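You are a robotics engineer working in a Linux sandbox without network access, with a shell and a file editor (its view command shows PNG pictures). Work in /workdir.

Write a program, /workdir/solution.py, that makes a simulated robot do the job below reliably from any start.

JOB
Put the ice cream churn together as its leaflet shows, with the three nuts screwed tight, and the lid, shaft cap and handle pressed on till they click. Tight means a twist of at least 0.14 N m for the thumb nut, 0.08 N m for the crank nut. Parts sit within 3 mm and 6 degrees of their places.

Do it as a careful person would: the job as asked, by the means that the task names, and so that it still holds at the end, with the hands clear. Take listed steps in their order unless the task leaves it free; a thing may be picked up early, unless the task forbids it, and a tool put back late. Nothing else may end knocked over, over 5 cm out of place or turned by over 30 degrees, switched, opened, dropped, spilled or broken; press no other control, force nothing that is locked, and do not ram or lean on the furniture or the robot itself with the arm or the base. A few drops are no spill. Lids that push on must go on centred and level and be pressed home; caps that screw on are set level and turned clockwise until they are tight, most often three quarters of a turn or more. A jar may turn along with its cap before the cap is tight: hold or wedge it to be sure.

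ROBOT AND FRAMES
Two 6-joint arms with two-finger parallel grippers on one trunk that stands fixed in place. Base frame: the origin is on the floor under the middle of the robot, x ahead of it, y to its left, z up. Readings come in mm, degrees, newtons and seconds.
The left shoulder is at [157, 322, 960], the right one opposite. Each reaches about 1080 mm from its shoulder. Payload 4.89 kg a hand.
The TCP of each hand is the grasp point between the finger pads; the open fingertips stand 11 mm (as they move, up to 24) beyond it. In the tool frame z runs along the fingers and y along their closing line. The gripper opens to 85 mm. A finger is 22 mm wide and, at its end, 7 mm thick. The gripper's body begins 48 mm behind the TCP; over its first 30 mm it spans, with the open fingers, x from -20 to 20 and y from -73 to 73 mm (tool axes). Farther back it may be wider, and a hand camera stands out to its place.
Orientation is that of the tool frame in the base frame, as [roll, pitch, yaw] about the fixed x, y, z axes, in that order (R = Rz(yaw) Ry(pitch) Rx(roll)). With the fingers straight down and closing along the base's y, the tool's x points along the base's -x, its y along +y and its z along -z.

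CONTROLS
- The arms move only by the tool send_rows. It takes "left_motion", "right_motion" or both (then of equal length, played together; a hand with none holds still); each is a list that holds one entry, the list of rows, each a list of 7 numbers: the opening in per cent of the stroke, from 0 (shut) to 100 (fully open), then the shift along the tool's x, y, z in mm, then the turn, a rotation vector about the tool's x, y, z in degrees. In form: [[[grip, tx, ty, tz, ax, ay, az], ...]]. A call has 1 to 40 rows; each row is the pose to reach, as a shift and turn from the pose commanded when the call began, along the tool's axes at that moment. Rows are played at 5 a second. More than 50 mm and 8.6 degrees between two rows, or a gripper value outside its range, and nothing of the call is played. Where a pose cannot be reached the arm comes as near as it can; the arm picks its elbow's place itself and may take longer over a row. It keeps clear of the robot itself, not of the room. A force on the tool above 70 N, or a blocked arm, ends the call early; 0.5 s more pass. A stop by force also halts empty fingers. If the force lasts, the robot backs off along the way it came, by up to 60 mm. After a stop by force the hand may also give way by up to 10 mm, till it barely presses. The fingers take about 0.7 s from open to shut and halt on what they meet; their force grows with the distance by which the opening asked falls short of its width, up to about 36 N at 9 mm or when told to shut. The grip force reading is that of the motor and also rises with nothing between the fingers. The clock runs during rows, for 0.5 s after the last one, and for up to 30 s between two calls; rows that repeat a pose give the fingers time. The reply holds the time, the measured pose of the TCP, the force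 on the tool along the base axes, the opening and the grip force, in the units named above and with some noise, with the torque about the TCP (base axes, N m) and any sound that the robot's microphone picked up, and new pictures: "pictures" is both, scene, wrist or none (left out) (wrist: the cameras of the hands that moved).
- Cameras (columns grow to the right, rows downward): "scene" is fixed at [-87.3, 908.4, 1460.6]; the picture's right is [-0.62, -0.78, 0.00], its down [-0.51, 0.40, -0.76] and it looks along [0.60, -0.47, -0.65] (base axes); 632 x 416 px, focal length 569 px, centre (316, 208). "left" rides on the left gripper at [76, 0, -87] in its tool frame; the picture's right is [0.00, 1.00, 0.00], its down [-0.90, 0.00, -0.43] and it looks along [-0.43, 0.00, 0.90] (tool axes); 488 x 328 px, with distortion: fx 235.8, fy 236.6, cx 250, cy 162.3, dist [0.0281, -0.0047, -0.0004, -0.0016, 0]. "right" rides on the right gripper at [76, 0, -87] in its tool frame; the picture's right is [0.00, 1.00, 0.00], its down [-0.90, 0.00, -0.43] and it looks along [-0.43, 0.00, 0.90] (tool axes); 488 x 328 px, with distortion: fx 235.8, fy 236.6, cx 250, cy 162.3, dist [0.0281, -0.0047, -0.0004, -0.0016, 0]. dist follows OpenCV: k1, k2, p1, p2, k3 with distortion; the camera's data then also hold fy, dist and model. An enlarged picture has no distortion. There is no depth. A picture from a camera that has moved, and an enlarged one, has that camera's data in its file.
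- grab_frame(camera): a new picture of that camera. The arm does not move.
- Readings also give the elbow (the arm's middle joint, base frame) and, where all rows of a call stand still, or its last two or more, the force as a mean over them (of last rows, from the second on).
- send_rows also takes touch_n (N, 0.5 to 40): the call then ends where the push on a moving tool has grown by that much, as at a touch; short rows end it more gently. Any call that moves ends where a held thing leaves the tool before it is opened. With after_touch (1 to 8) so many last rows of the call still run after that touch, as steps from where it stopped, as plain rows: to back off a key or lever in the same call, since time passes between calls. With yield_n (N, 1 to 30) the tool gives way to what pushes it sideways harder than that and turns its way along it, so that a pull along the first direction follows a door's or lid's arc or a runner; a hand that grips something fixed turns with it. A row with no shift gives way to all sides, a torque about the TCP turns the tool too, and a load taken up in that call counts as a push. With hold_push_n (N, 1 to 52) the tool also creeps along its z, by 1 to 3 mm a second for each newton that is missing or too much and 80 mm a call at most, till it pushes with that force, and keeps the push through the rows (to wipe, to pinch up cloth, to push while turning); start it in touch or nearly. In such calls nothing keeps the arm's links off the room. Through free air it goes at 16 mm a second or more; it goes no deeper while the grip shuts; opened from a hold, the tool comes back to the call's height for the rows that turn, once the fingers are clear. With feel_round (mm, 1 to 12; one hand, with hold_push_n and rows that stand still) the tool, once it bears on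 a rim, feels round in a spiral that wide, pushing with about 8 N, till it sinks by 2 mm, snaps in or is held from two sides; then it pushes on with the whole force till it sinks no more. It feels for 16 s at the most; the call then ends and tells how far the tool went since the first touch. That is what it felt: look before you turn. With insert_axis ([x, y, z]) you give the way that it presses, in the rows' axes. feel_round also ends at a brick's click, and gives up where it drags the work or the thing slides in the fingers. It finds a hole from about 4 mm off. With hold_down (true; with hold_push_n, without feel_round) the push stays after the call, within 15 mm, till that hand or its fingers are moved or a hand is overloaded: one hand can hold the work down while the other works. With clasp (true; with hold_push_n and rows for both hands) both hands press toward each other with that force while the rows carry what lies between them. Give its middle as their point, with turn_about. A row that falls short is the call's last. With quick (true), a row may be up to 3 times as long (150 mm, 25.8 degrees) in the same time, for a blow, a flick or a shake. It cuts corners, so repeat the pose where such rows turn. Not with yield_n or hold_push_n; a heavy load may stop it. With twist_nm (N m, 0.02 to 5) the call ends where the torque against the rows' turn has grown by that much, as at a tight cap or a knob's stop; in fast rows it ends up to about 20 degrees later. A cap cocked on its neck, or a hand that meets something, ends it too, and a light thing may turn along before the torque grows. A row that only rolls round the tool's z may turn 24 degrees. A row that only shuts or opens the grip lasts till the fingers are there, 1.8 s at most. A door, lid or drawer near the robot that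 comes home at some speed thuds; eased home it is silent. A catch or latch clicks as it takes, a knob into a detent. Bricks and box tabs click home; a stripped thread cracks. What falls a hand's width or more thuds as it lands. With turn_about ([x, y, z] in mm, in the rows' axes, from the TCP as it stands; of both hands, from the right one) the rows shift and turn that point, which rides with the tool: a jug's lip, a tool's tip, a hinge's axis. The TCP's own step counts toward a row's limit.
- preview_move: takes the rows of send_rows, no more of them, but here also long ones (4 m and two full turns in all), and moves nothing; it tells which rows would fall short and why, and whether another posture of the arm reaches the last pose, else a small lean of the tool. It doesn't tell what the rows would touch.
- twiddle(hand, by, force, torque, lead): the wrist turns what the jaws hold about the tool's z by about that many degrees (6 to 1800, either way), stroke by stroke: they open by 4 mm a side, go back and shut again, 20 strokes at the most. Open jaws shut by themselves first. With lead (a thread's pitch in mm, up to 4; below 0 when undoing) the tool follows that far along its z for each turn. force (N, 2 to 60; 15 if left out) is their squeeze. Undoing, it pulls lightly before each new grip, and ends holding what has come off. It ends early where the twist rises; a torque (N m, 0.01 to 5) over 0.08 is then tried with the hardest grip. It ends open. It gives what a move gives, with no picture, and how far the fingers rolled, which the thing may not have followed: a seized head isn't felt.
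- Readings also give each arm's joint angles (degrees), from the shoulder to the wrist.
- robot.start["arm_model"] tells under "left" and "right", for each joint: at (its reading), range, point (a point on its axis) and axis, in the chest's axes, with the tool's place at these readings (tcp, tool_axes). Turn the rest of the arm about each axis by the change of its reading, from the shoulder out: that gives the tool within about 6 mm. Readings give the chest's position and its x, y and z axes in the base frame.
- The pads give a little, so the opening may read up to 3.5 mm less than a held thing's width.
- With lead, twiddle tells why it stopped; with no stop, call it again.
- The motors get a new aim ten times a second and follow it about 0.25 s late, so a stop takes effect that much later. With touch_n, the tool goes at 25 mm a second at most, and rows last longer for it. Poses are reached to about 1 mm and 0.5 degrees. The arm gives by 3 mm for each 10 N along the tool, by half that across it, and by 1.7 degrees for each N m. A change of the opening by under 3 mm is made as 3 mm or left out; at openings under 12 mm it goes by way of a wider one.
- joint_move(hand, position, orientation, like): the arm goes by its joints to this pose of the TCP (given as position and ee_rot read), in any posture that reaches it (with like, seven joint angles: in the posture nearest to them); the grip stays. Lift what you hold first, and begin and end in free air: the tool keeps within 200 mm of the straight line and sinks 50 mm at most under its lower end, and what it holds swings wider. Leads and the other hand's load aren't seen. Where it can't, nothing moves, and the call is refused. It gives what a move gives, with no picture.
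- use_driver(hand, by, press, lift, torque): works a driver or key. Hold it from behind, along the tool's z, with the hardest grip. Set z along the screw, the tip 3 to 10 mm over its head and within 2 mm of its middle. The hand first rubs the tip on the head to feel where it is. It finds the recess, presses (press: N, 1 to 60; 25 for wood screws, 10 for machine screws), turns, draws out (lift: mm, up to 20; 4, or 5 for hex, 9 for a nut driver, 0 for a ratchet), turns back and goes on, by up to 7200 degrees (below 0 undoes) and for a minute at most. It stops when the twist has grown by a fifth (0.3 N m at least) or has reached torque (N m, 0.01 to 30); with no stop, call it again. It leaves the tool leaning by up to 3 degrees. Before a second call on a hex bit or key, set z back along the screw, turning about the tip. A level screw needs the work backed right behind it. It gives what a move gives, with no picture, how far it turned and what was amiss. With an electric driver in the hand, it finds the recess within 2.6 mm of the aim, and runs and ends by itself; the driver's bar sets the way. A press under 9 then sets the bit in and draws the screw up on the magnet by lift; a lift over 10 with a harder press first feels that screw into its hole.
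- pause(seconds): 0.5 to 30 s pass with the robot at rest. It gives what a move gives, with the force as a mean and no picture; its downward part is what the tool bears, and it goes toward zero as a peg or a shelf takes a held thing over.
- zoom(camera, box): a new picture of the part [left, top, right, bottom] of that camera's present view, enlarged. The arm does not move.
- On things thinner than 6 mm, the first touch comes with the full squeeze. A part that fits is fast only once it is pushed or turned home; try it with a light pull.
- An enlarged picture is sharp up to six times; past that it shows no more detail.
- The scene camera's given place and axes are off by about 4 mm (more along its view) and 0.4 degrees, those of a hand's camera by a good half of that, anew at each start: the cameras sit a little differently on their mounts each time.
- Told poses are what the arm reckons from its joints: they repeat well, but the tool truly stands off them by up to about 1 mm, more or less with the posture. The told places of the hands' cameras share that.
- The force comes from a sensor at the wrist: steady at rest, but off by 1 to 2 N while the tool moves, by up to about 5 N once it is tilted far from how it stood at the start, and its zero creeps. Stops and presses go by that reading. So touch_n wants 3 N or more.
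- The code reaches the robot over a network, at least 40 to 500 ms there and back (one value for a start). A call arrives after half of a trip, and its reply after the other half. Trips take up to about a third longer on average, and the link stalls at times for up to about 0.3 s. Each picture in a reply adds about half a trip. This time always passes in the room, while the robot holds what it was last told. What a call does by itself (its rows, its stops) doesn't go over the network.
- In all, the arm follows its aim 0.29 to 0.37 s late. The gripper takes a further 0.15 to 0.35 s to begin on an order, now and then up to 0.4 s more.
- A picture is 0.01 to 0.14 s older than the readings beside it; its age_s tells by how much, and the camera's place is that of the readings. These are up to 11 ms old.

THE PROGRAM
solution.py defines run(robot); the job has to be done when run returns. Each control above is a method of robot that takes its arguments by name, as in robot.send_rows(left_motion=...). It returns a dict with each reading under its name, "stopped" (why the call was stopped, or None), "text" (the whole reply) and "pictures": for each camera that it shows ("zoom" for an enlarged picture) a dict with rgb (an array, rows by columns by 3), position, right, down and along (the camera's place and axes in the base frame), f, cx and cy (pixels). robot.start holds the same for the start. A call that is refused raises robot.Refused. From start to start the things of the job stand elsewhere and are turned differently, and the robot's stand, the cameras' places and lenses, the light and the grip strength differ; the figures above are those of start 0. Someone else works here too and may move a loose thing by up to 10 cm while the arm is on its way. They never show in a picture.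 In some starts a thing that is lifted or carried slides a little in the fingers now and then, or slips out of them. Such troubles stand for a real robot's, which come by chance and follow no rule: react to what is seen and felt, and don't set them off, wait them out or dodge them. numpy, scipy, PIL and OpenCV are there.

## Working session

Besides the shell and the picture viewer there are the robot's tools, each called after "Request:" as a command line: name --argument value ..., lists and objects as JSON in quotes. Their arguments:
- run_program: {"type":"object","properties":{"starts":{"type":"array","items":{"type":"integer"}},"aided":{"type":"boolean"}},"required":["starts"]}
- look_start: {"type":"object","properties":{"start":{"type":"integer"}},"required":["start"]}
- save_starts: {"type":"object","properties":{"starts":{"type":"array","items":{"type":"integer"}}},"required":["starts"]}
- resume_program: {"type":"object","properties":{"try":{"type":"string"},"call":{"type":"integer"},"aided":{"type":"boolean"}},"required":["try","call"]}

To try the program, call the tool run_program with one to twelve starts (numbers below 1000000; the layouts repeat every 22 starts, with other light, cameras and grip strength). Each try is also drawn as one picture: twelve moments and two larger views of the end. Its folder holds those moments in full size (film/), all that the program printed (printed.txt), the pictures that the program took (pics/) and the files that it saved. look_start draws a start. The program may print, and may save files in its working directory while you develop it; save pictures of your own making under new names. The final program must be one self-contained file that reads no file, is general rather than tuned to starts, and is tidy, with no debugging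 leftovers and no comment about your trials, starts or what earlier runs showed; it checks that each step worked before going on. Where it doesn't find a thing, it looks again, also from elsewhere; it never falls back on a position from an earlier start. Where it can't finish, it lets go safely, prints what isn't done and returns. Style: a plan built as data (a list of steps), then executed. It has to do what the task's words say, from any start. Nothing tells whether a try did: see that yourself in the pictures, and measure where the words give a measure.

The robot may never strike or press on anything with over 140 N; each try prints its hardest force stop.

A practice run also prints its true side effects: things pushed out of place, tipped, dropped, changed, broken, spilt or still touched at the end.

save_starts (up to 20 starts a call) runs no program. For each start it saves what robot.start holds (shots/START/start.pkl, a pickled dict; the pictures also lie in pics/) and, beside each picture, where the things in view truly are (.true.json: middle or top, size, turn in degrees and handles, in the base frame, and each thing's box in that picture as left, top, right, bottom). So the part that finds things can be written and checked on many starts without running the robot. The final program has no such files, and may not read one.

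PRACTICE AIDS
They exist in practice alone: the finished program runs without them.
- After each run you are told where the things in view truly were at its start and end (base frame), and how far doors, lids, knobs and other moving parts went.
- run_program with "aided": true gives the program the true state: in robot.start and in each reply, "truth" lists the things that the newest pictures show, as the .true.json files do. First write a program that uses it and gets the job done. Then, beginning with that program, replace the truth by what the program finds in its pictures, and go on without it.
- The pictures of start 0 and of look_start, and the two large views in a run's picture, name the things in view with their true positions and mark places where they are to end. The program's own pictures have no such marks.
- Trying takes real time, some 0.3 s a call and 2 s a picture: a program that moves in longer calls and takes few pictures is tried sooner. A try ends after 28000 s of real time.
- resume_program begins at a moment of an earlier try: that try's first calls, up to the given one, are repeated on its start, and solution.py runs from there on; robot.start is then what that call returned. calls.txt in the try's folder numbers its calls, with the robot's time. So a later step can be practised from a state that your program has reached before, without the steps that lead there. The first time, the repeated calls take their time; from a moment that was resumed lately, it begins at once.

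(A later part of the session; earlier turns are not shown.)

```bash
cd /workdir; cat dev/arm.py; cat dev/dbg.py; cat dev/tools.py
```

```text
# ---------------------------------------------------------------- the arm

CAMERA = Pose([76, 0, -87], np.array([[0, -0.9026, -0.4305], [1, 0, 0], [0, -0.4305, 0.9026]]))
STROKE = 85.0
GIVE = 0.33  # mm that the arm gives along the tool for each newton


class Trouble(Exception):
    """Something did not work; the message says how."""


def fingertip(width):
    """How far the fingertips stand beyond the TCP at this opening."""
    return np.sqrt(57 ** 2 - ((width - 12) / 2) ** 2) - 33.1


def tool_axes(yaw):
    """Fingers down, with the camera looking along yaw."""
    return turn("z", yaw) @ np.diag([-1.0, 1.0, -1.0])


def gaze(eye, target, yaw, below=12.0):
    """The tool pose whose camera is at eye and sees the target so many degrees below its picture's middle."""
    z = unit(np.asarray(target, float) - eye)
    x = unit(heading(yaw + 90) - z * (heading(yaw + 90) @ z))
    return Pose(eye, np.stack([x, np.cross(z, x), z], 1) @ turn("x", -below)) @ CAMERA.inv()


def finger_shape(width):
    """The fingers in the tool frame, as far as they block the hand camera's view."""
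    g, t = width / 2, fingertip(width)
    pieces = ((g, g + 7.5, 11.3, t - 38, t), (g + 7, g + 15, 8.5, t - 38, t - 4), (g + 1, g + 22, 14, t - 50, t - 36),
              (g / 2 + 4, g + 35, 20, t - 70, t - 43))
    return Shape([block(*piece, yaw) for piece in pieces for yaw in (90, -90)], 360)


def hand_balls(width):
    """Balls (x, y, z, radius) in the tool frame that cover the gripper and its camera."""
    g, t = width / 2, fingertip(width)
    finger = [(x, g + 3.5, t - h, 3.5) for x in (-7.5, 0, 7.5) for h in (3.5, 10, 18, 26, 34)]
    finger += [(x, g + y, t - 1, 1) for x in (-10, 10) for y in (1, 6)]
    finger += [(x, g + 9, t - h, 5) for x in (-3, 3) for h in (11, 20, 28, 35)]
    finger += [(x, g + y, t - h, 7) for x in (-6, 6) for y, h in ((12, 43), (24, 52))]
    finger += [(0, g / 2 + 16, t - 62, 16), (0, g / 2 + 38, t - 70, 10), (0, g / 5 + 50, t - 90, 14)]
    body = [(0, -20, -74, 24), (0, 20, -74, 24), (0, 0, -105, 39), (0, 0, -150, 42), (0, 0, -200, 42),
            (-48, 0, -84, 24), (56, 0, -102, 16), (88, 0, -88, 26)]
    return np.array([(x, s * y, z, r) for x, y, z, r in finger for s in (-1, 1)] + body, float)


def box(pose, x, y, z, rounding=0.0, wall=1e4):
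    """An obstacle from its ranges in a frame, widened in the plane by rounding; a tube if its wall is thin."""
    ranges = np.array([x, y, z], float)
    return pose @ Pose(ranges.mean(1)), np.diff(ranges)[:, 0] / 2, rounding, wall


def boxes_of(shape, pose):
    """The obstacles that stand for a shape."""
    boxes = []
    for solid in shape.solids:
        frame, heights = pose @ Pose([*solid.at, 0]), (solid.z0, solid.z1)
        if solid.hollow:
            continue
        if solid.outline is not None and len(solid.outline) == 4:
            x, y = solid.offsets[:2]
            boxes.append(box(frame @ upright((0, 0, 0), bearing(solid.normals[0])), (-x, x), (-y, y), heights))
        else:
            bores = [hole.reach for hole in shape.solids if hole.hollow and hole.z1 == solid.z1 and hole.reach > 20]
            boxes.append(box(frame, (0, 0), (0, 0), heights, solid.reach, *[solid.reach - bore for bore in bores]))
    return boxes


def clearance(boxes, balls):
    """The least gap between the obstacles and the balls."""
    balls = balls.reshape(-1, 4)
    low, high = (balls[:, :3] - balls[:, 3:]).min(0), (balls[:, :3] + balls[:, 3:]).max(0)
    least = 60.0
    for pose, half, rounding, wall in boxes:
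        if np.linalg.norm(pose.p - np.clip(pose.p, low, high)) - np.linalg.norm(half) - rounding < least:
            q = np.abs((balls[:, :3] - pose.p) @ pose.R) - half
            side = np.hypot(*np.maximum(q[:, :2], 0).T) + np.minimum(q[:, :2].max(1), 0) - rounding
            side = np.maximum(side, -side - wall)
            gap = np.hypot(np.maximum(side, 0), np.maximum(q[:, 2], 0)) + np.minimum(np.maximum(side, q[:, 2]), 0)
            least = min(least, (gap - balls[:, 3]).min())
    return least


class Arm:
    """One arm: its kinematics, its readings and its moves. aim is the pose last commanded."""

    UPPER, FORE, SIDE, WRIST, TOOL, ROLL = 425.0, 392.0, 134.0, 100.0, 242.0, 173.0

    def __init__(self, robot, name):
        self.robot, self.name = robot, name
        model = robot.start["arm_model"][name]
        self.base = np.array(model["point"][0]) + np.round(robot.start["chest position"])
        self.side = np.sign(model["axis"][0][2])
        self.lens = robot.start["pictures"][name]
        self.mount, self.width, self.sounds = Pose(), STROKE, ""
        self.read(robot.start)
        self.aim = self.pose

    def read(self, reply):
        self.reply = reply
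        self.pose = Pose(reply[self.name + "_position"], turn("xyz", reply[self.name + "_ee_rot"]))
        self.opening = reply[self.name + "_opening"]
        self.force = np.array(reply.get(self.name + "_mean force", reply[self.name + "_ft_force"]))
        self.moment = np.array(reply[self.name + "_moment"])
        self.sounds += " ".join(line for line in reply.get("text", "").splitlines() if line.startswith("heard"))

    def frame(self, p, z):
        """For TCPs p with fingers along z: the wrist's middle, the arm plane's axes and the wrist link."""
        wrist = p - self.TOOL * z
        flat = wrist - self.base
        swing = np.arctan2(flat[..., 1], flat[..., 0]) - self.side * np.arcsin(
            np.minimum(self.SIDE / np.hypot(flat[..., 0], flat[..., 1]), 1))
        ahead = np.stack([np.cos(swing), np.sin(swing), 0 * swing], -1)
        left = np.cross(UP, ahead)
        return wrist, ahead, left, unit(np.cross(z, left))

    def roll(self, pose):
        """The last joint's angle: 0 with the camera toward the shoulder, growing anticlockwise from above."""
        link = self.frame(pose.p, pose.R[:, 2])[3]
        return float(np.degrees(np.arctan2(link @ -pose.R[:, 1], link @ -pose.R[:, 0])))

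    def links(self, poses):
        """The least reach to spare over the poses (below 0 out of reach), and balls that cover the arm."""
        p, R = np.array([pose.p for pose in poses]), np.array([pose.R for pose in poses])
        z = R[:, :, 2]
        wrist, ahead, left, link = self.frame(p, z)
        out = self.side * left
        hub = wrist - self.WRIST * link - self.SIDE * out
        span = np.linalg.norm(hub - self.base, axis=1)
        line = unit(hub - self.base)
        along = np.minimum((span ** 2 + self.UPPER ** 2 - self.FORE ** 2) / (2 * span), self.UPPER)
        elbow = self.base + line * along[:, None] + np.cross(line, left) * np.sqrt(self.UPPER ** 2 - along ** 2)[:, None]
        roll = np.degrees(np.arctan2(-(link * R[:, :, 1]).sum(1), -(link * R[:, :, 0]).sum(1)))
        spare = np.minimum.reduce([self.UPPER + self.FORE - 3 - span, span - 170, 10 * (self.ROLL - np.abs(roll)),
                                   1000 * (0.9 - np.abs((z * left).sum(1))), 1000 * ((link * ahead).sum(1) + 0.6)])
        chains = [(self.base + 138 * out, elbow + 138 * out, 66, 6), (elbow + 138 * out, elbow, 68, 3),
                  (elbow, hub, 52, 8), (hub - 15 * out, hub + self.SIDE * out, 52, 4),
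                  (hub + self.SIDE * out - 20 * link, wrist, 52, 4), (wrist - 20 * z, wrist, 52, 1)]
        balls = [np.c_[a + (b - a) * share, np.full(len(p), radius)]
                 for a, b, radius, count in chains for share in np.linspace(0, 1, count)]
        return spare.min(), np.stack(balls, 1)

    def spare(self, *poses):
        return self.links(poses)[0]

    def gap(self, poses, boxes, width, load=None):
        """The least gap to the obstacles over the poses, or -inf out of reach. load: points in the tool frame."""
        spare, links = self.links(poses)
        if spare < 0:
            return -np.inf
        hand = hand_balls(width) if load is None else np.vstack([hand_balls(width), np.c_[load, np.zeros(len(load))]])
        placed = np.array([np.c_[pose(hand[:, :3]), hand[:, 3]] for pose in poses])
        return min(clearance(boxes, placed), clearance(boxes, links))

    def line(self, a, b, step=44.0, swing=7.5, eased=False):
        """Poses on a straight way from a to b that keeps the last joint within its range."""
        za, zb = a.R[:, 2], b.R[:, 2]
        roll_a, roll_b = self.roll(a), self.roll(b)
        count = int(max(1, np.ceil(np.linalg.norm(b.p - a.p) / step)))
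        while True:
            share = np.linspace(0, 1, count + 1)[:, None]
            if eased:
                share = share - 0.12 * np.sin(2 * np.pi * share)
            p, z = a.p + (b.p - a.p) * share, unit(za + (zb - za) * share)
            link, roll = self.frame(p, z)[3], np.radians(roll_a + (roll_b - roll_a) * share)
            x = -link * np.cos(roll) + np.cross(z, link) * np.sin(roll)
            R = np.stack([x, np.cross(z, x), z], -1)
            turns = np.degrees(Rotation.from_matrix(R[:-1].transpose(0, 2, 1) @ R[1:]).magnitude())
            excess = max(turns.max() / swing, np.linalg.norm(np.diff(p, axis=0), axis=1).max() / step)
            if excess <= 1.001 or count > 300:
                return [Pose(*pair) for pair in zip(p[1:], R[1:])]
            count = max(count + 1, int(count * excess))

    def path(self, *stations, **pace):
        return [pose for a, b in zip(stations, stations[1:]) for pose in self.line(a, b, **pace)]

    def play(self, poses, widths=None, **options):
        """Send the poses as rows, in as many calls as it takes. Returns why it stopped, or None."""
        widths = [self.width] * len(poses) if widths is None else widths
        for first in range(0, len(poses), 40):
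            back, part = self.aim.inv(), poses[first:first + 40]
            rows = [[float(np.clip(100 * width / STROKE, 0, 100)), *map(float, step.p), *map(float, rotvec(step.R))]
                    for width, step in zip(widths[first:], (back @ pose for pose in part))]
            self.read(self.robot.send_rows(**{self.name + "_motion": [rows]}, **options))
            stopped, way = self.reply["stopped"], [self.aim, *part]
            self.aim, self.width = part[-1], widths[first + len(part) - 1]
            if stopped:
                way = [blend(a, b, k / 12) for a, b in zip(way, way[1:]) for k in range(13)]
                nearest = min(way, key=lambda pose: np.hypot(*apart(pose, self.pose)))
                self.aim = nearest if "row's line" in self.reply["text"] else self.pose
            log(self, rows, options)  #DBG
            if stopped:
                return stopped
        return None

    def grip(self, width):
        return self.play([self.aim] * 2, [width] * 2)

    def settle(self, goal, within=0.25):
        """Close the last half millimetre to a pose in free air."""
        for _ in range(4):
            error = goal.p - self.pose.p
            if np.linalg.norm(level(error)) < within and apart(goal, self.pose)[1] < 0.5:
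                return
            self.play([Pose(self.aim.p + level(error), goal.R @ self.pose.R.T @ self.aim.R)])

    def zoom(self, middle, half):
        """An enlarged view round a pixel of this hand's camera; half is its size as a share of the picture's."""
        size = np.array(np.shape(self.lens["rgb"])[1::-1])
        half = np.clip(half, 0.083, 0.48) * size
        middle = np.clip(middle * size, half, size - half)
        reply = self.robot.zoom(camera=self.name, box=[float(v) for v in (*(middle - half), *(middle + half))])
        view = View(reply["pictures"]["zoom"], self.mount)
        view.tool = view.told @ CAMERA.inv()
        view.blockers = [(finger_shape(self.opening), view.tool)]
        return view

    def look(self, points):
        """An enlarged view that takes in the points."""
        local = (self.pose @ CAMERA @ self.mount).inv()(points)
        flat = local[:, :2] / np.maximum(local[:, 2:], 10)
        bulge = 1 + self.lens.get("dist", [0])[0] * np.minimum((flat ** 2).sum(1, keepdims=True), 2)
        pixels = flat * bulge * self.lens["f"] + [self.lens["cx"], self.lens["cy"]]
        shares = np.clip(pixels / np.shape(self.lens["rgb"])[1::-1], 0, 1)
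        return self.zoom((shares.min(0) + shares.max(0)) / 2, np.ptp(shares, axis=0).max() / 2)
import pickle,time
def log(arm,rows,options):
    r=arm.reply; h=arm.name
    extra=' | '.join(l for l in r['text'].split('\n') if not l.startswith(('time_s','left_','right_','chest','left joints allow','right joints allow')))
    extra=extra.replace("the force on the tool changed by as much as was asked; the commanded pose now lies on the row's line, as far along as the tool got",'touch')
    with open('moves.txt','a') as f:
        print('#',getattr(arm.robot,'_n',''),'t',r['time_s'],h[0],len(rows),options or '','p',arm.pose.p,'e',(arm.pose.p-arm.aim.p).round(1),rotvec(arm.pose.R@arm.aim.R.T).round(1),'F',arm.force.round(1),'M',arm.moment,'w',round(arm.width,1),arm.opening,extra,file=f)
import json,glob,sys,pickle,time
from PIL import Image
for _f in ('vis','parts','find'): exec(open(f'/workdir/dev/{_f}.py').read())
np.set_printoptions(suppress=True,precision=2,linewidth=200)
def load(path,mount=None):
    p=json.load(open(path[:-4]+'.json')); p['rgb']=np.array(Image.open(path).convert('RGB')); return plain_view(p,mount)
def draw(view,items,k=1,others=()):
    im=cv2.resize(view.rgb,None,fx=k,fy=k,interpolation=cv2.INTER_CUBIC)
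    for shape,pose in items:
        _,px,_=view.outline(shape,pose,5,others)
        for u,v in px: cv2.circle(im,(int((u+.5)*k),int((v+.5)*k)),1 if k>1 else 0,(255,0,255),-1)
    return im
def sheet(ims,cols,out='/workdir/tmp/a.png',rot=True):
    ims=[np.ascontiguousarray(i[::-1,::-1]) if rot else i for i in ims]
    h=max(i.shape[0] for i in ims); w=max(i.shape[1] for i in ims)
    ims=[np.pad(i,((0,h-i.shape[0]),(0,w-i.shape[1]),(0,0))) for i in ims]
    while len(ims)%cols: ims.append(ims[0]*0)
    Image.fromarray(np.vstack([np.hstack(ims[i:i+cols]) for i in range(0,len(ims),cols)])).save(out)
NAME={'churn tub':'tub','churn canister':'canister','churn dasher':'dasher','gear bridge':'bridge','churn crank':'crank','canister lid':'lid','crank handle':'handle'}
def truth_pose(t):
    n=NAME.get(t['name'],t['name']); p=np.array(t['centre'][:2]+[740.]); a=t['yaw']
    if n=='dasher': a-=90; p-=7.2*heading(a)
    if n=='crank': p-=31*heading(a)
    if n=='small gear': a+=90
    if n=='handle': return n,Pose(np.array(t['centre'])+[0,0,.4],turn('z',a-102)@turn('y',82))@Pose([0,0,-18.5])
    return n,upright(p,a)
def survey_data(d):
    meta,things,tp,ty=pickle.load(open(d+'/meta.pkl','rb'))
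    return [load(f) for f in sorted(glob.glob(d+'/pics/*zoom.png'))[:6]],[truth_pose(t) for t in things],upright(tp,ty)
```

View /workdir/start0/pics/000_scene.png

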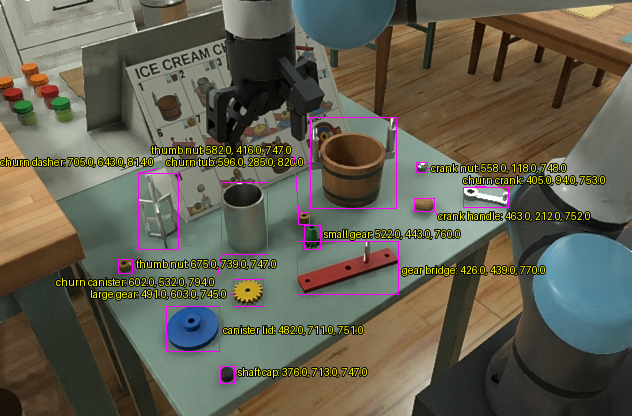

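```bash
cd /workdir; ls runs; ls -t tmp | head -50; cat shots/0/pics/*scene.true.json | head -c 5000
```

```text
003_start0
004_start4
005_start4
006_start4
007_start0
008_start0
009_start0
010_start0
011_start0
012_start1
012_start15
012_start6
012_start9
013_start0
013_start3
014_start24
014_start26
014_start27
014_start29
014_start30
014_start31
014_start32
014_start33
014_start34
014_start35
014_start36
014_start37
k1.py
a.png
h1.py
f1.py
c1.py
l1.py
d_handle.png
d_crankn.png
d_cap.png
d_thumbn.png
d_lid.png
d_crank.png
d_smallg.png
d_largeg.png
d_bridge.png
d_dasher.png
d_caniste.png
d_tub.png
state.pkl
dims.pkl
b2.py
b.png
b1.py
c3.png
c0.png
m18.png
m12.png
m6.png
m0.png
{"time_s": 0.0, "things": [{"name": "churn tub", "centre": [596.0, 285.0, 820.0], "size": [168.0, 126.0, 160.0], "yaw": -115.0, "tilt": 0, "foot_top_z": [740.0, 900.0], "box": [310, 117, 396, 208]}, {"name": "churn canister", "centre": [602.0, 532.0, 794.0], "size": [72.0, 72.0, 108.0], "yaw": 4.0, "tilt": 0, "foot_top_z": [740.0, 848.0], "box": [221, 182, 267, 254]}, {"name": "churn dasher", "centre": [705.0, 643.0, 814.0], "size": [57.0, 50.0, 149.0], "yaw": 12.0, "tilt": 0, "foot_top_z": [740.0, 889.0], "box": [138, 173, 178, 249]}, {"name": "gear bridge", "centre": [426.0, 439.0, 770.0], "size": [178.0, 34.0, 60.0], "yaw": -105.0, "tilt": 0, "foot_top_z": [740.0, 800.0], "box": [297, 241, 398, 294]}, {"name": "large gear", "centre": [491.0, 603.0, 745.0], "size": [49.0, 49.0, 10.0], "yaw": -76.0, "tilt": 0, "foot_top_z": [740.0, 750.0], "box": [233, 279, 263, 306]}, {"name": "small gear", "centre": [522.0, 443.0, 760.0], "size": [28.0, 29.0, 40.0], "yaw": -133.0, "tilt": 0, "foot_top_z": [740.0, 780.0], "box": [304, 225, 320, 249]}, {"name": "churn crank", "centre": [405.0, 94.0, 753.0], "size":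 [88.0, 29.0, 27.0], "yaw": -148.0, "tilt": 0, "foot_top_z": [740.0, 767.0], "box": [463, 187, 508, 207]}, {"name": "canister lid", "centre": [482.0, 711.0, 751.0], "size": [80.0, 80.0, 23.0], "yaw": 81.0, "tilt": 0, "foot_top_z": [740.0, 763.0], "box": [166, 306, 219, 351]}, {"name": "thumb nut", "centre": [675.0, 739.0, 747.0], "size": [21.0, 21.0, 14.0], "yaw": 8.0, "tilt": 0, "foot_top_z": [740.0, 754.0], "box": [118, 259, 132, 273]}, {"name": "thumb nut", "centre": [582.0, 416.0, 747.0], "size": [21.0, 21.0, 14.0], "yaw": 84.0, "tilt": 0, "foot_top_z": [740.0, 754.0], "box": [298, 212, 309, 224]}, {"name": "shaft cap", "centre": [376.0, 713.0, 747.0], "size": [20.0, 20.0, 14.0], "yaw": -59.0, "tilt": 0, "foot_top_z": [740.0, 754.0], "box": [220, 366, 234, 383]}, {"name": "crank nut", "centre": [558.0, 118.0, 748.0], "size": [22.0, 22.0, 16.0], "yaw": 1.0, "tilt": 0, "foot_top_z": [740.0, 756.0], "box": [416, 162, 427, 172]}, {"name": "crank handle", "centre": [463.0, 212.0, 752.0], "size": [26.0, 26.0, 37.0], "yaw": -45.0, "tilt": 82, "foot_top_z": [732.0, 773.0], "box": [414, 198, 434, 211]}]}
```

```bash
cd /workdir; ls runs/003_start0 runs/003_start0/pics runs/004_start4/pics | head -60; cat tmp/f1.py; cat tmp/c1.py; cat tmp/k1.py; cat tmp/h1.py
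```

```text
runs/003_start0:
calls.txt
film
film.png
pics
printed.txt
solution.py

runs/003_start0/pics:
000_left.json
000_left.png
000_right.json
000_right.png
000_scene.json
000_scene.png
001_zoom.json
001_zoom.png
002_zoom.json
002_zoom.png
003_zoom.json
003_zoom.png
004_zoom.json
004_zoom.png
005_zoom.json
005_zoom.png
006_zoom.json
006_zoom.png
007_zoom.json
007_zoom.png
008_zoom.json
008_zoom.png
009_zoom.json
009_zoom.png
010_zoom.json
010_zoom.png

runs/004_start4/pics:
000_left.json
000_left.png
000_right.json
000_right.png
000_scene.json
000_scene.png
001_zoom.json
001_zoom.png
002_zoom.json
002_zoom.png
003_zoom.json
003_zoom.png
004_zoom.json
004_zoom.png
005_zoom.json
005_zoom.png
006_zoom.json
006_zoom.png
007_zoom.json
007_zoom.png
008_zoom.json
008_zoom.png
009_zoom.json
exec(open('/workdir/dev/tools.py').read())
dirs=sorted(glob.glob('runs/01[234]_start*')) if len(sys.argv)<2 else [glob.glob(f'runs/01[234]_start{a}')[0] for a in sys.argv[1:]]
ims=[]
for d in dirs:
    t0=time.time(); V,P,T=survey_data(d)
    T,q=fit(TABLE,T.shifted([0,0,-18]),V,(12,12,.1,.01,.01,1.5),spans=(14,8,4)); T=T.shifted([0,0,18])
    hue=table_hue(V,T); L,ql=find_leaflet(V,T)
    others=[(LEAFLET,L)]; out=[]
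    for n in ('tub','bridge','lid','large gear','small gear','handle','thumb nut','thumb nut','canister','dasher','shaft cap','crank','crank nut'):
        part=Part(n); t1=time.time(); p,s=find_part(part,part.rests[:1],V,T,hue,others)
        tp=[q for m,q in P if m==n]
        e=min([np.linalg.norm(p(part.shape.centre)-q(part.shape.centre)) for q in tp] or [-1]) if p else 999
        out.append(f"{n[:3]+n[-1]} {s:.2f}"+(f" ERR{e:.0f}" if e>7 else ''))
        if p: others.append((part.shape,p))
    print(d[5:],f'{time.time()-t0:.0f}s',T.inv()(L.p).round(),round(ql,2),'|'.join(out),flush=True)
    ims+=[draw(V[k],others+[(TABLE,T.shifted([0,0,-18]))]) for k in (0,3,5)]
sheet(ims[:12],3)
exec(open('/workdir/dev/tools.py').read())
stat={}
for d in sorted(glob.glob('runs/01[234]_start*')):
    V,P,T=survey_data(d); acc={}
    for v in V:
        m=v.cover(TABLE,T.shifted([0,0,-18]))&~v.cover(Shape([block(-20,250,260,0,270)]),T@Pose([90,0,0]))
        h=np.stack(hues(v.tone),-1); ms={i:v.cover(SHAPES[n],p) for i,(n,p) in enumerate(P)}
        allm=sum(ms.values()); ref=np.median(h[(m>0)&(allm==0)],0)
        acc.setdefault('table',[]).append(h[(m>0)&(cv2.dilate(allm,np.ones((9,9)))==0)]-ref); acc.setdefault('ref',[]).append(ref[None])
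        for i,(n,p) in enumerate(P):
            e=(cv2.erode(ms[i],np.ones((4,4)))>0)&(allm==1)
            if n=='dasher': e=(cv2.erode(ms[i],np.ones((3,3)))>0)&(allm==1)
            acc.setdefault(n,[]).append(h[e]-ref)
    for n,l in acc.items():
        a=np.vstack(l)
        if len(a): stat.setdefault(n,[]).append(np.percentile(a,[15,50,85],axis=0))
for n,l in stat.items():
    l=np.array(l); print(n.ljust(11),' | '.join(f"{l[:,0,c].mean():5.2f} {l[:,1,c].mean():5.2f}±{l[:,1,c].std():.2f} {l[:,2,c].mean():5.2f}" for c in range(3)))
exec(open('/workdir/dev/tools.py').read())
for s,ref in ((0,[0.79,-2.36,-1.21,-.19,-.03,-.03]),(3,[1.15,-1.37,1.84,.14,.24,.04])):
    d=f'runs/013_start{s}'; meta,things,tp,ty=pickle.load(open(d+'/meta.pkl','rb')); F=sorted(glob.glob(d+'/pics/*zoom.png'))
    for name in ('churn tub','gear bridge'):
      for sv in (0,1):
        t=[t for t in things if t['name']==name][0]; n,p=truth_pose(t)
        V=[load(f) for f,m in zip(F,meta) if m[0]==name]
        if sv: V+=best_views([load(f) for f in F[:6]],p.p+UP*30,[],3)
        t0=time.time(); M,q,w=calibrate(SHAPES[n],p.shifted([2,-2,0]),V)
        print(s,n,sv,np.r_[M.p,rotvec(M.R)]-ref,q.p-p.p,round(w,2),round(time.time()-t0,1))
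exec(open('/workdir/dev/tools.py').read()); exec(open('/workdir/dev/arm.py').read())
ims=[]
M=Pose([0.79,-2.36,-1.21],from_rotvec([-.19,-.03,-.03]))
for f,w in (('runs/010_start0/pics/000_left.png',85),('runs/010_start0/pics/049_zoom.png',40),('runs/011_start0/pics/094_zoom.png',34),('runs/011_start0/pics/114_zoom.png',19.6)):
    v=load(f,M); tool=v.told@CAMERA.inv()
    m=v.cover(finger_shape(w),tool); im=v.rgb.copy(); im=(255*(im/255)**.6).astype(np.uint8)
    im[cv2.morphologyEx(m,cv2.MORPH_GRADIENT,np.ones((2,2)))>0]=(255,0,255); ims.append(im)
sheet(ims,2)
```

```bash
cd /workdir; tail -60 solution.py; cat runs/011_start0/printed.txt | head -40; tail -30 runs/011_start0/moves.txt 2>/dev/null | cut -c1-300
```

```text
        low, high, limit = pixels.min(0), pixels.max(0), np.array([width, height]) / 2
        half = limit * np.clip(((high - low) / 2 / limit).max(), least / limit[1], 0.95)
        middle = np.clip((low + high) / 2, half, 2 * limit - half)
        reply = self.robot.zoom(camera=self.name, box=[float(v) for v in (*(middle - half), *(middle + half))])
        return View(reply["pictures"]["zoom"], self.mount)
import pickle,time
def log(arm,rows,options):
    r=arm.reply; h=arm.name
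    extra=' | '.join(l for l in r['text'].split('\n') if not l.startswith(('time_s','left_','right_','chest','left joints allow','right joints allow')))
    extra=extra.replace("the force on the tool changed by as much as was asked; the commanded pose now lies on the row's line, as far along as the tool got",'touch')
    with open('moves.txt','a') as f:
        print('#',getattr(arm.robot,'_n',''),'t',r['time_s'],h[0],len(rows),options or '','p',arm.pose.p,'e',(arm.pose.p-arm.aim.p).round(1),rotvec(arm.pose.R@arm.aim.R.T).round(1),'F',arm.force.round(1),'M',arm.moment,'w',round(arm.width,1),arm.opening,extra,file=f)
def gaze(eye,target,yaw,drop=12):
    z=unit(np.array(target,float)-eye); y=unit(np.cross(z,-heading(yaw))); y=unit(heading(yaw+90)-z*(heading(yaw+90)@z))
    cam=Pose(eye,np.stack([y,np.cross(z,y),z],1)@turn('x',-drop))
    return cam@CAMERA.inv()
def ball(P,r): return np.array(P)+r*np.vstack([np.eye(3),-np.eye(3)])
def run(robot):
    t0=time.time()
    L,R=Arm(robot,'left'),Arm(robot,'right')
    T=find_table([plain_view(p) for p in robot.start['pictures'].values()])
    fixed=[box(T,(-300,300),(-380,380),(-30,0)),box(T,(-30,900),(365,1200),(-30,175)),box(T@Pose([70,0,0],turn('y',30)),(0,100),(-260,260),(0,310))]
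    things=[t for t in robot.start['truth'] if 'leaflet' not in t['name']]
    room=Room(fixed+[box(upright(t['centre'][:2]+[0],t['yaw']),(-t['size'][0]/2,t['size'][0]/2),(-t['size'][1]/2,t['size'][1]/2),t['foot_top_z']) for t in things])
    R.play(R.line(R.aim,Pose([300,-680,1120],tool_axes(-30))))
    def go(p,margin=15):
        for up in (None,1000,1050,1100):
            st=[L.aim,p] if up is None else [L.aim,Pose([*L.aim.p[:2],max(up,L.aim.p[2])],L.aim.R),Pose([*p.p[:2],max(up,p.p[2])],p.R),p]
            if L.check([p],room,L.width)[1]<margin: return False
            if L.check(L.path(*st,step=20),room,L.width)[1]>margin-3:
                L.play(L.path(*st,step=100,swing=20)+[p],quick=True); return True
        return False
    meta=[]
    for y in (240,0,-240):
        eye=T([-200,y,480]); target=T([-90,y*0.6,0])
        for k in range(40):
            p=gaze(eye,target,T.yaw)
            if L.check([p],room,85)[0]>15: break
            eye=eye+10*unit(L.base+[0,0,100]-eye)
        ok=go(p)

        for y0,y1 in ((-20,390),(-390,20)):
            v=L.look(T([[-310,y0,0],[-310,y1,0],[260,y0,0],[260,y1,0]])); meta.append(('survey',v.told.p,v.f,L.pose.p,L.pose.R))
    if CLOSE:
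      for t in things:
        P=np.array(t['centre']); r=np.linalg.norm(t['size'][1:] if t['name']!='gear bridge' else [178,60])/2+6
        if t['name']=='churn crank': r=52
        if t['name']=='churn tub': r=105
        n=0
        b=bearing(P-L.base)
        for yaw,lean,d in ((0,-20,60),(100,0,50),(-100,15,70),(30,35,70),(-140,0,60),(150,25,60),(-50,30,80)):
            ax=tool_axes(b+yaw,lean,b+yaw)
            for extra in (0,30,60):
                p=Pose(P-ax[:,2]*(d+extra+r*1.1),ax)
                if n<4 and go(p):
                    n+=1; v=L.look(ball(P,r)); meta.append((t['name'],v.told.p,v.f,L.pose.p,L.pose.R)); break
        print(t['name'],n,L.reply['time_s'],time.time()-t0)
    pickle.dump((meta,things,T.p,T.yaw),open('meta.pkl','wb'))
    print('real',time.time()-t0)
CLOSE=False
# 6 grip t 122.0 p [426.5, 440.1, 764.7] [-179.9, 0.2, -105.1] F [-0.9, -0.6, 3.3] M [-0.05, -0.06, -0.06] open 34.0 35.5 :: 
# 14 touch t 135.0 p [596.4, 284.8, 912.9] [-180.0, 0.1, -115.2] F [-0.2, 0.7, 1.6] M [-0.05, -0.03, 0.01] open 34.0 36.2 :: stopped in row 14 (left hand): touch
# 17 push t 138.1 p [596.6, 284.7, 912.9] [-179.9, 0.2, -115.2] F [-0.6, 2.4, 9.9] M [0.0, 0.0, 0.01] open 34.0 35.6 :: 
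   T churn tub [596.0, 285.0, 820.0] -115.0 0 [740.0, 900.0]
   T gear bridge [596.0, 283.0, 918.0] -115.0 0 [888.0, 948.0]
# 19 grip t 141.1 p [596.5, 284.7, 912.9] [-179.9, 0.2, -115.2] F [-0.2, 0.2, 0.8] M [-0.03, -0.03, 0.01] open 50.8 0.1 :: 
MOVE left [ 596.  285. 1000.] err [ 0.   0.3 -3.9] None
   T gear bridge [596.0, 284.0, 908.0] -115.0 0 [878.0, 938.0]
# 25 grip t 152.2 p [582.1, 416.2, 768.1] [-179.9, 0.1, 160.1] F [0.3, 0.1, 1.7] M [-0.02, 0.07, 0.01] open 19.6 35.6 :: 
# 32 touch t 162.2 p [628.7, 353.9, 923.4] [180.0, 0.1, 160.0] F [0.5, 0.8, 1.4] M [-0.13, 0.07, 0.03] open 19.6 35.6 :: stopped in row 9 (left hand): touch
   T thumb nut [675.0, 739.0, 747.0] 8.0 0 [740.0, 754.0]
   T thumb nut [628.0, 354.0, 902.0] 94.0 0 [895.0, 909.0]
# 36 push t 165.8 p [628.7, 353.9, 923.4] [180.0, 0.1, 160.0] F [0.4, 1.0, 3.4] M [-0.17, 0.13, 0.03] open 19.6 35.8 :: 
# 37 twiddle t 219.0 p [627.7, 354.1, 921.5] [179.7, 0.6, 159.9] F [0.0, 0.1, 0.4] M [-0.02, -0.01, 0.01] open 29.6 0.1 :: fingers rolled: 720.0 | strokes: 6
   T thumb nut [675.0, 739.0, 747.0] 8.0 0 [740.0, 754.0]
   T thumb nut [628.0, 354.0, 900.0] 93.0 0 [893.0, 907.0]
# 41 twiddle t 287.1 p [627.9, 355.4, 917.7] [179.1, -0.1, 40.1] F [-0.1, 0.4, 0.3] M [-0.05, -0.03, 0.0] open 29.6 0.0 :: fingers rolled: 1020.0 | strokes: 7
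   T churn tub [597.0, 285.0, 820.0] -114.0 0 [740.0, 900.0]
   T thumb nut [675.0, 739.0, 747.0] 8.0 0 [740.0, 754.0]
   T thumb nut [628.0, 355.0, 896.0] 153.0 0 [889.0, 903.0]
```

```bash
cd /workdir; python3 dev/mont.py -c2 tmp/a.png runs/003_start0/pics/001_zoom.png runs/003_start0/pics/00[3-5]_zoom.png; cat dev/mont.py
```

```text
import sys,glob
from PIL import Image, ImageDraw
def mont(files,out,cols=3,rot=False,scale=1):
    ims=[Image.open(f).convert('RGB') for f in files]
    if rot: ims=[i.rotate(180) for i in ims]
    if scale!=1: ims=[i.resize((int(i.width*scale),int(i.height*scale)),Image.LANCZOS) for i in ims]
    w=max(i.width for i in ims);h=max(i.height for i in ims)
    W=Image.new('RGB',(w*cols,h*((len(ims)+cols-1)//cols)))
    for j,im in enumerate(ims):
        ImageDraw.Draw(im).text((3,3),files[j].split('/')[-1][:-4],fill=(255,255,0))
        W.paste(im,((j%cols)*w,(j//cols)*h))
    W.save(out)
if __name__=='__main__':
    a=sys.argv[1:]; cols=3;rot=False;scale=1
    while a[0].startswith('-'):
        o=a.pop(0)
        if o=='-r': rot=True
        elif o[1]=='c': cols=int(o[2:])
        elif o[1]=='s': scale=float(o[2:])
    mont(a[1:],a[0],cols,rot,scale)
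```

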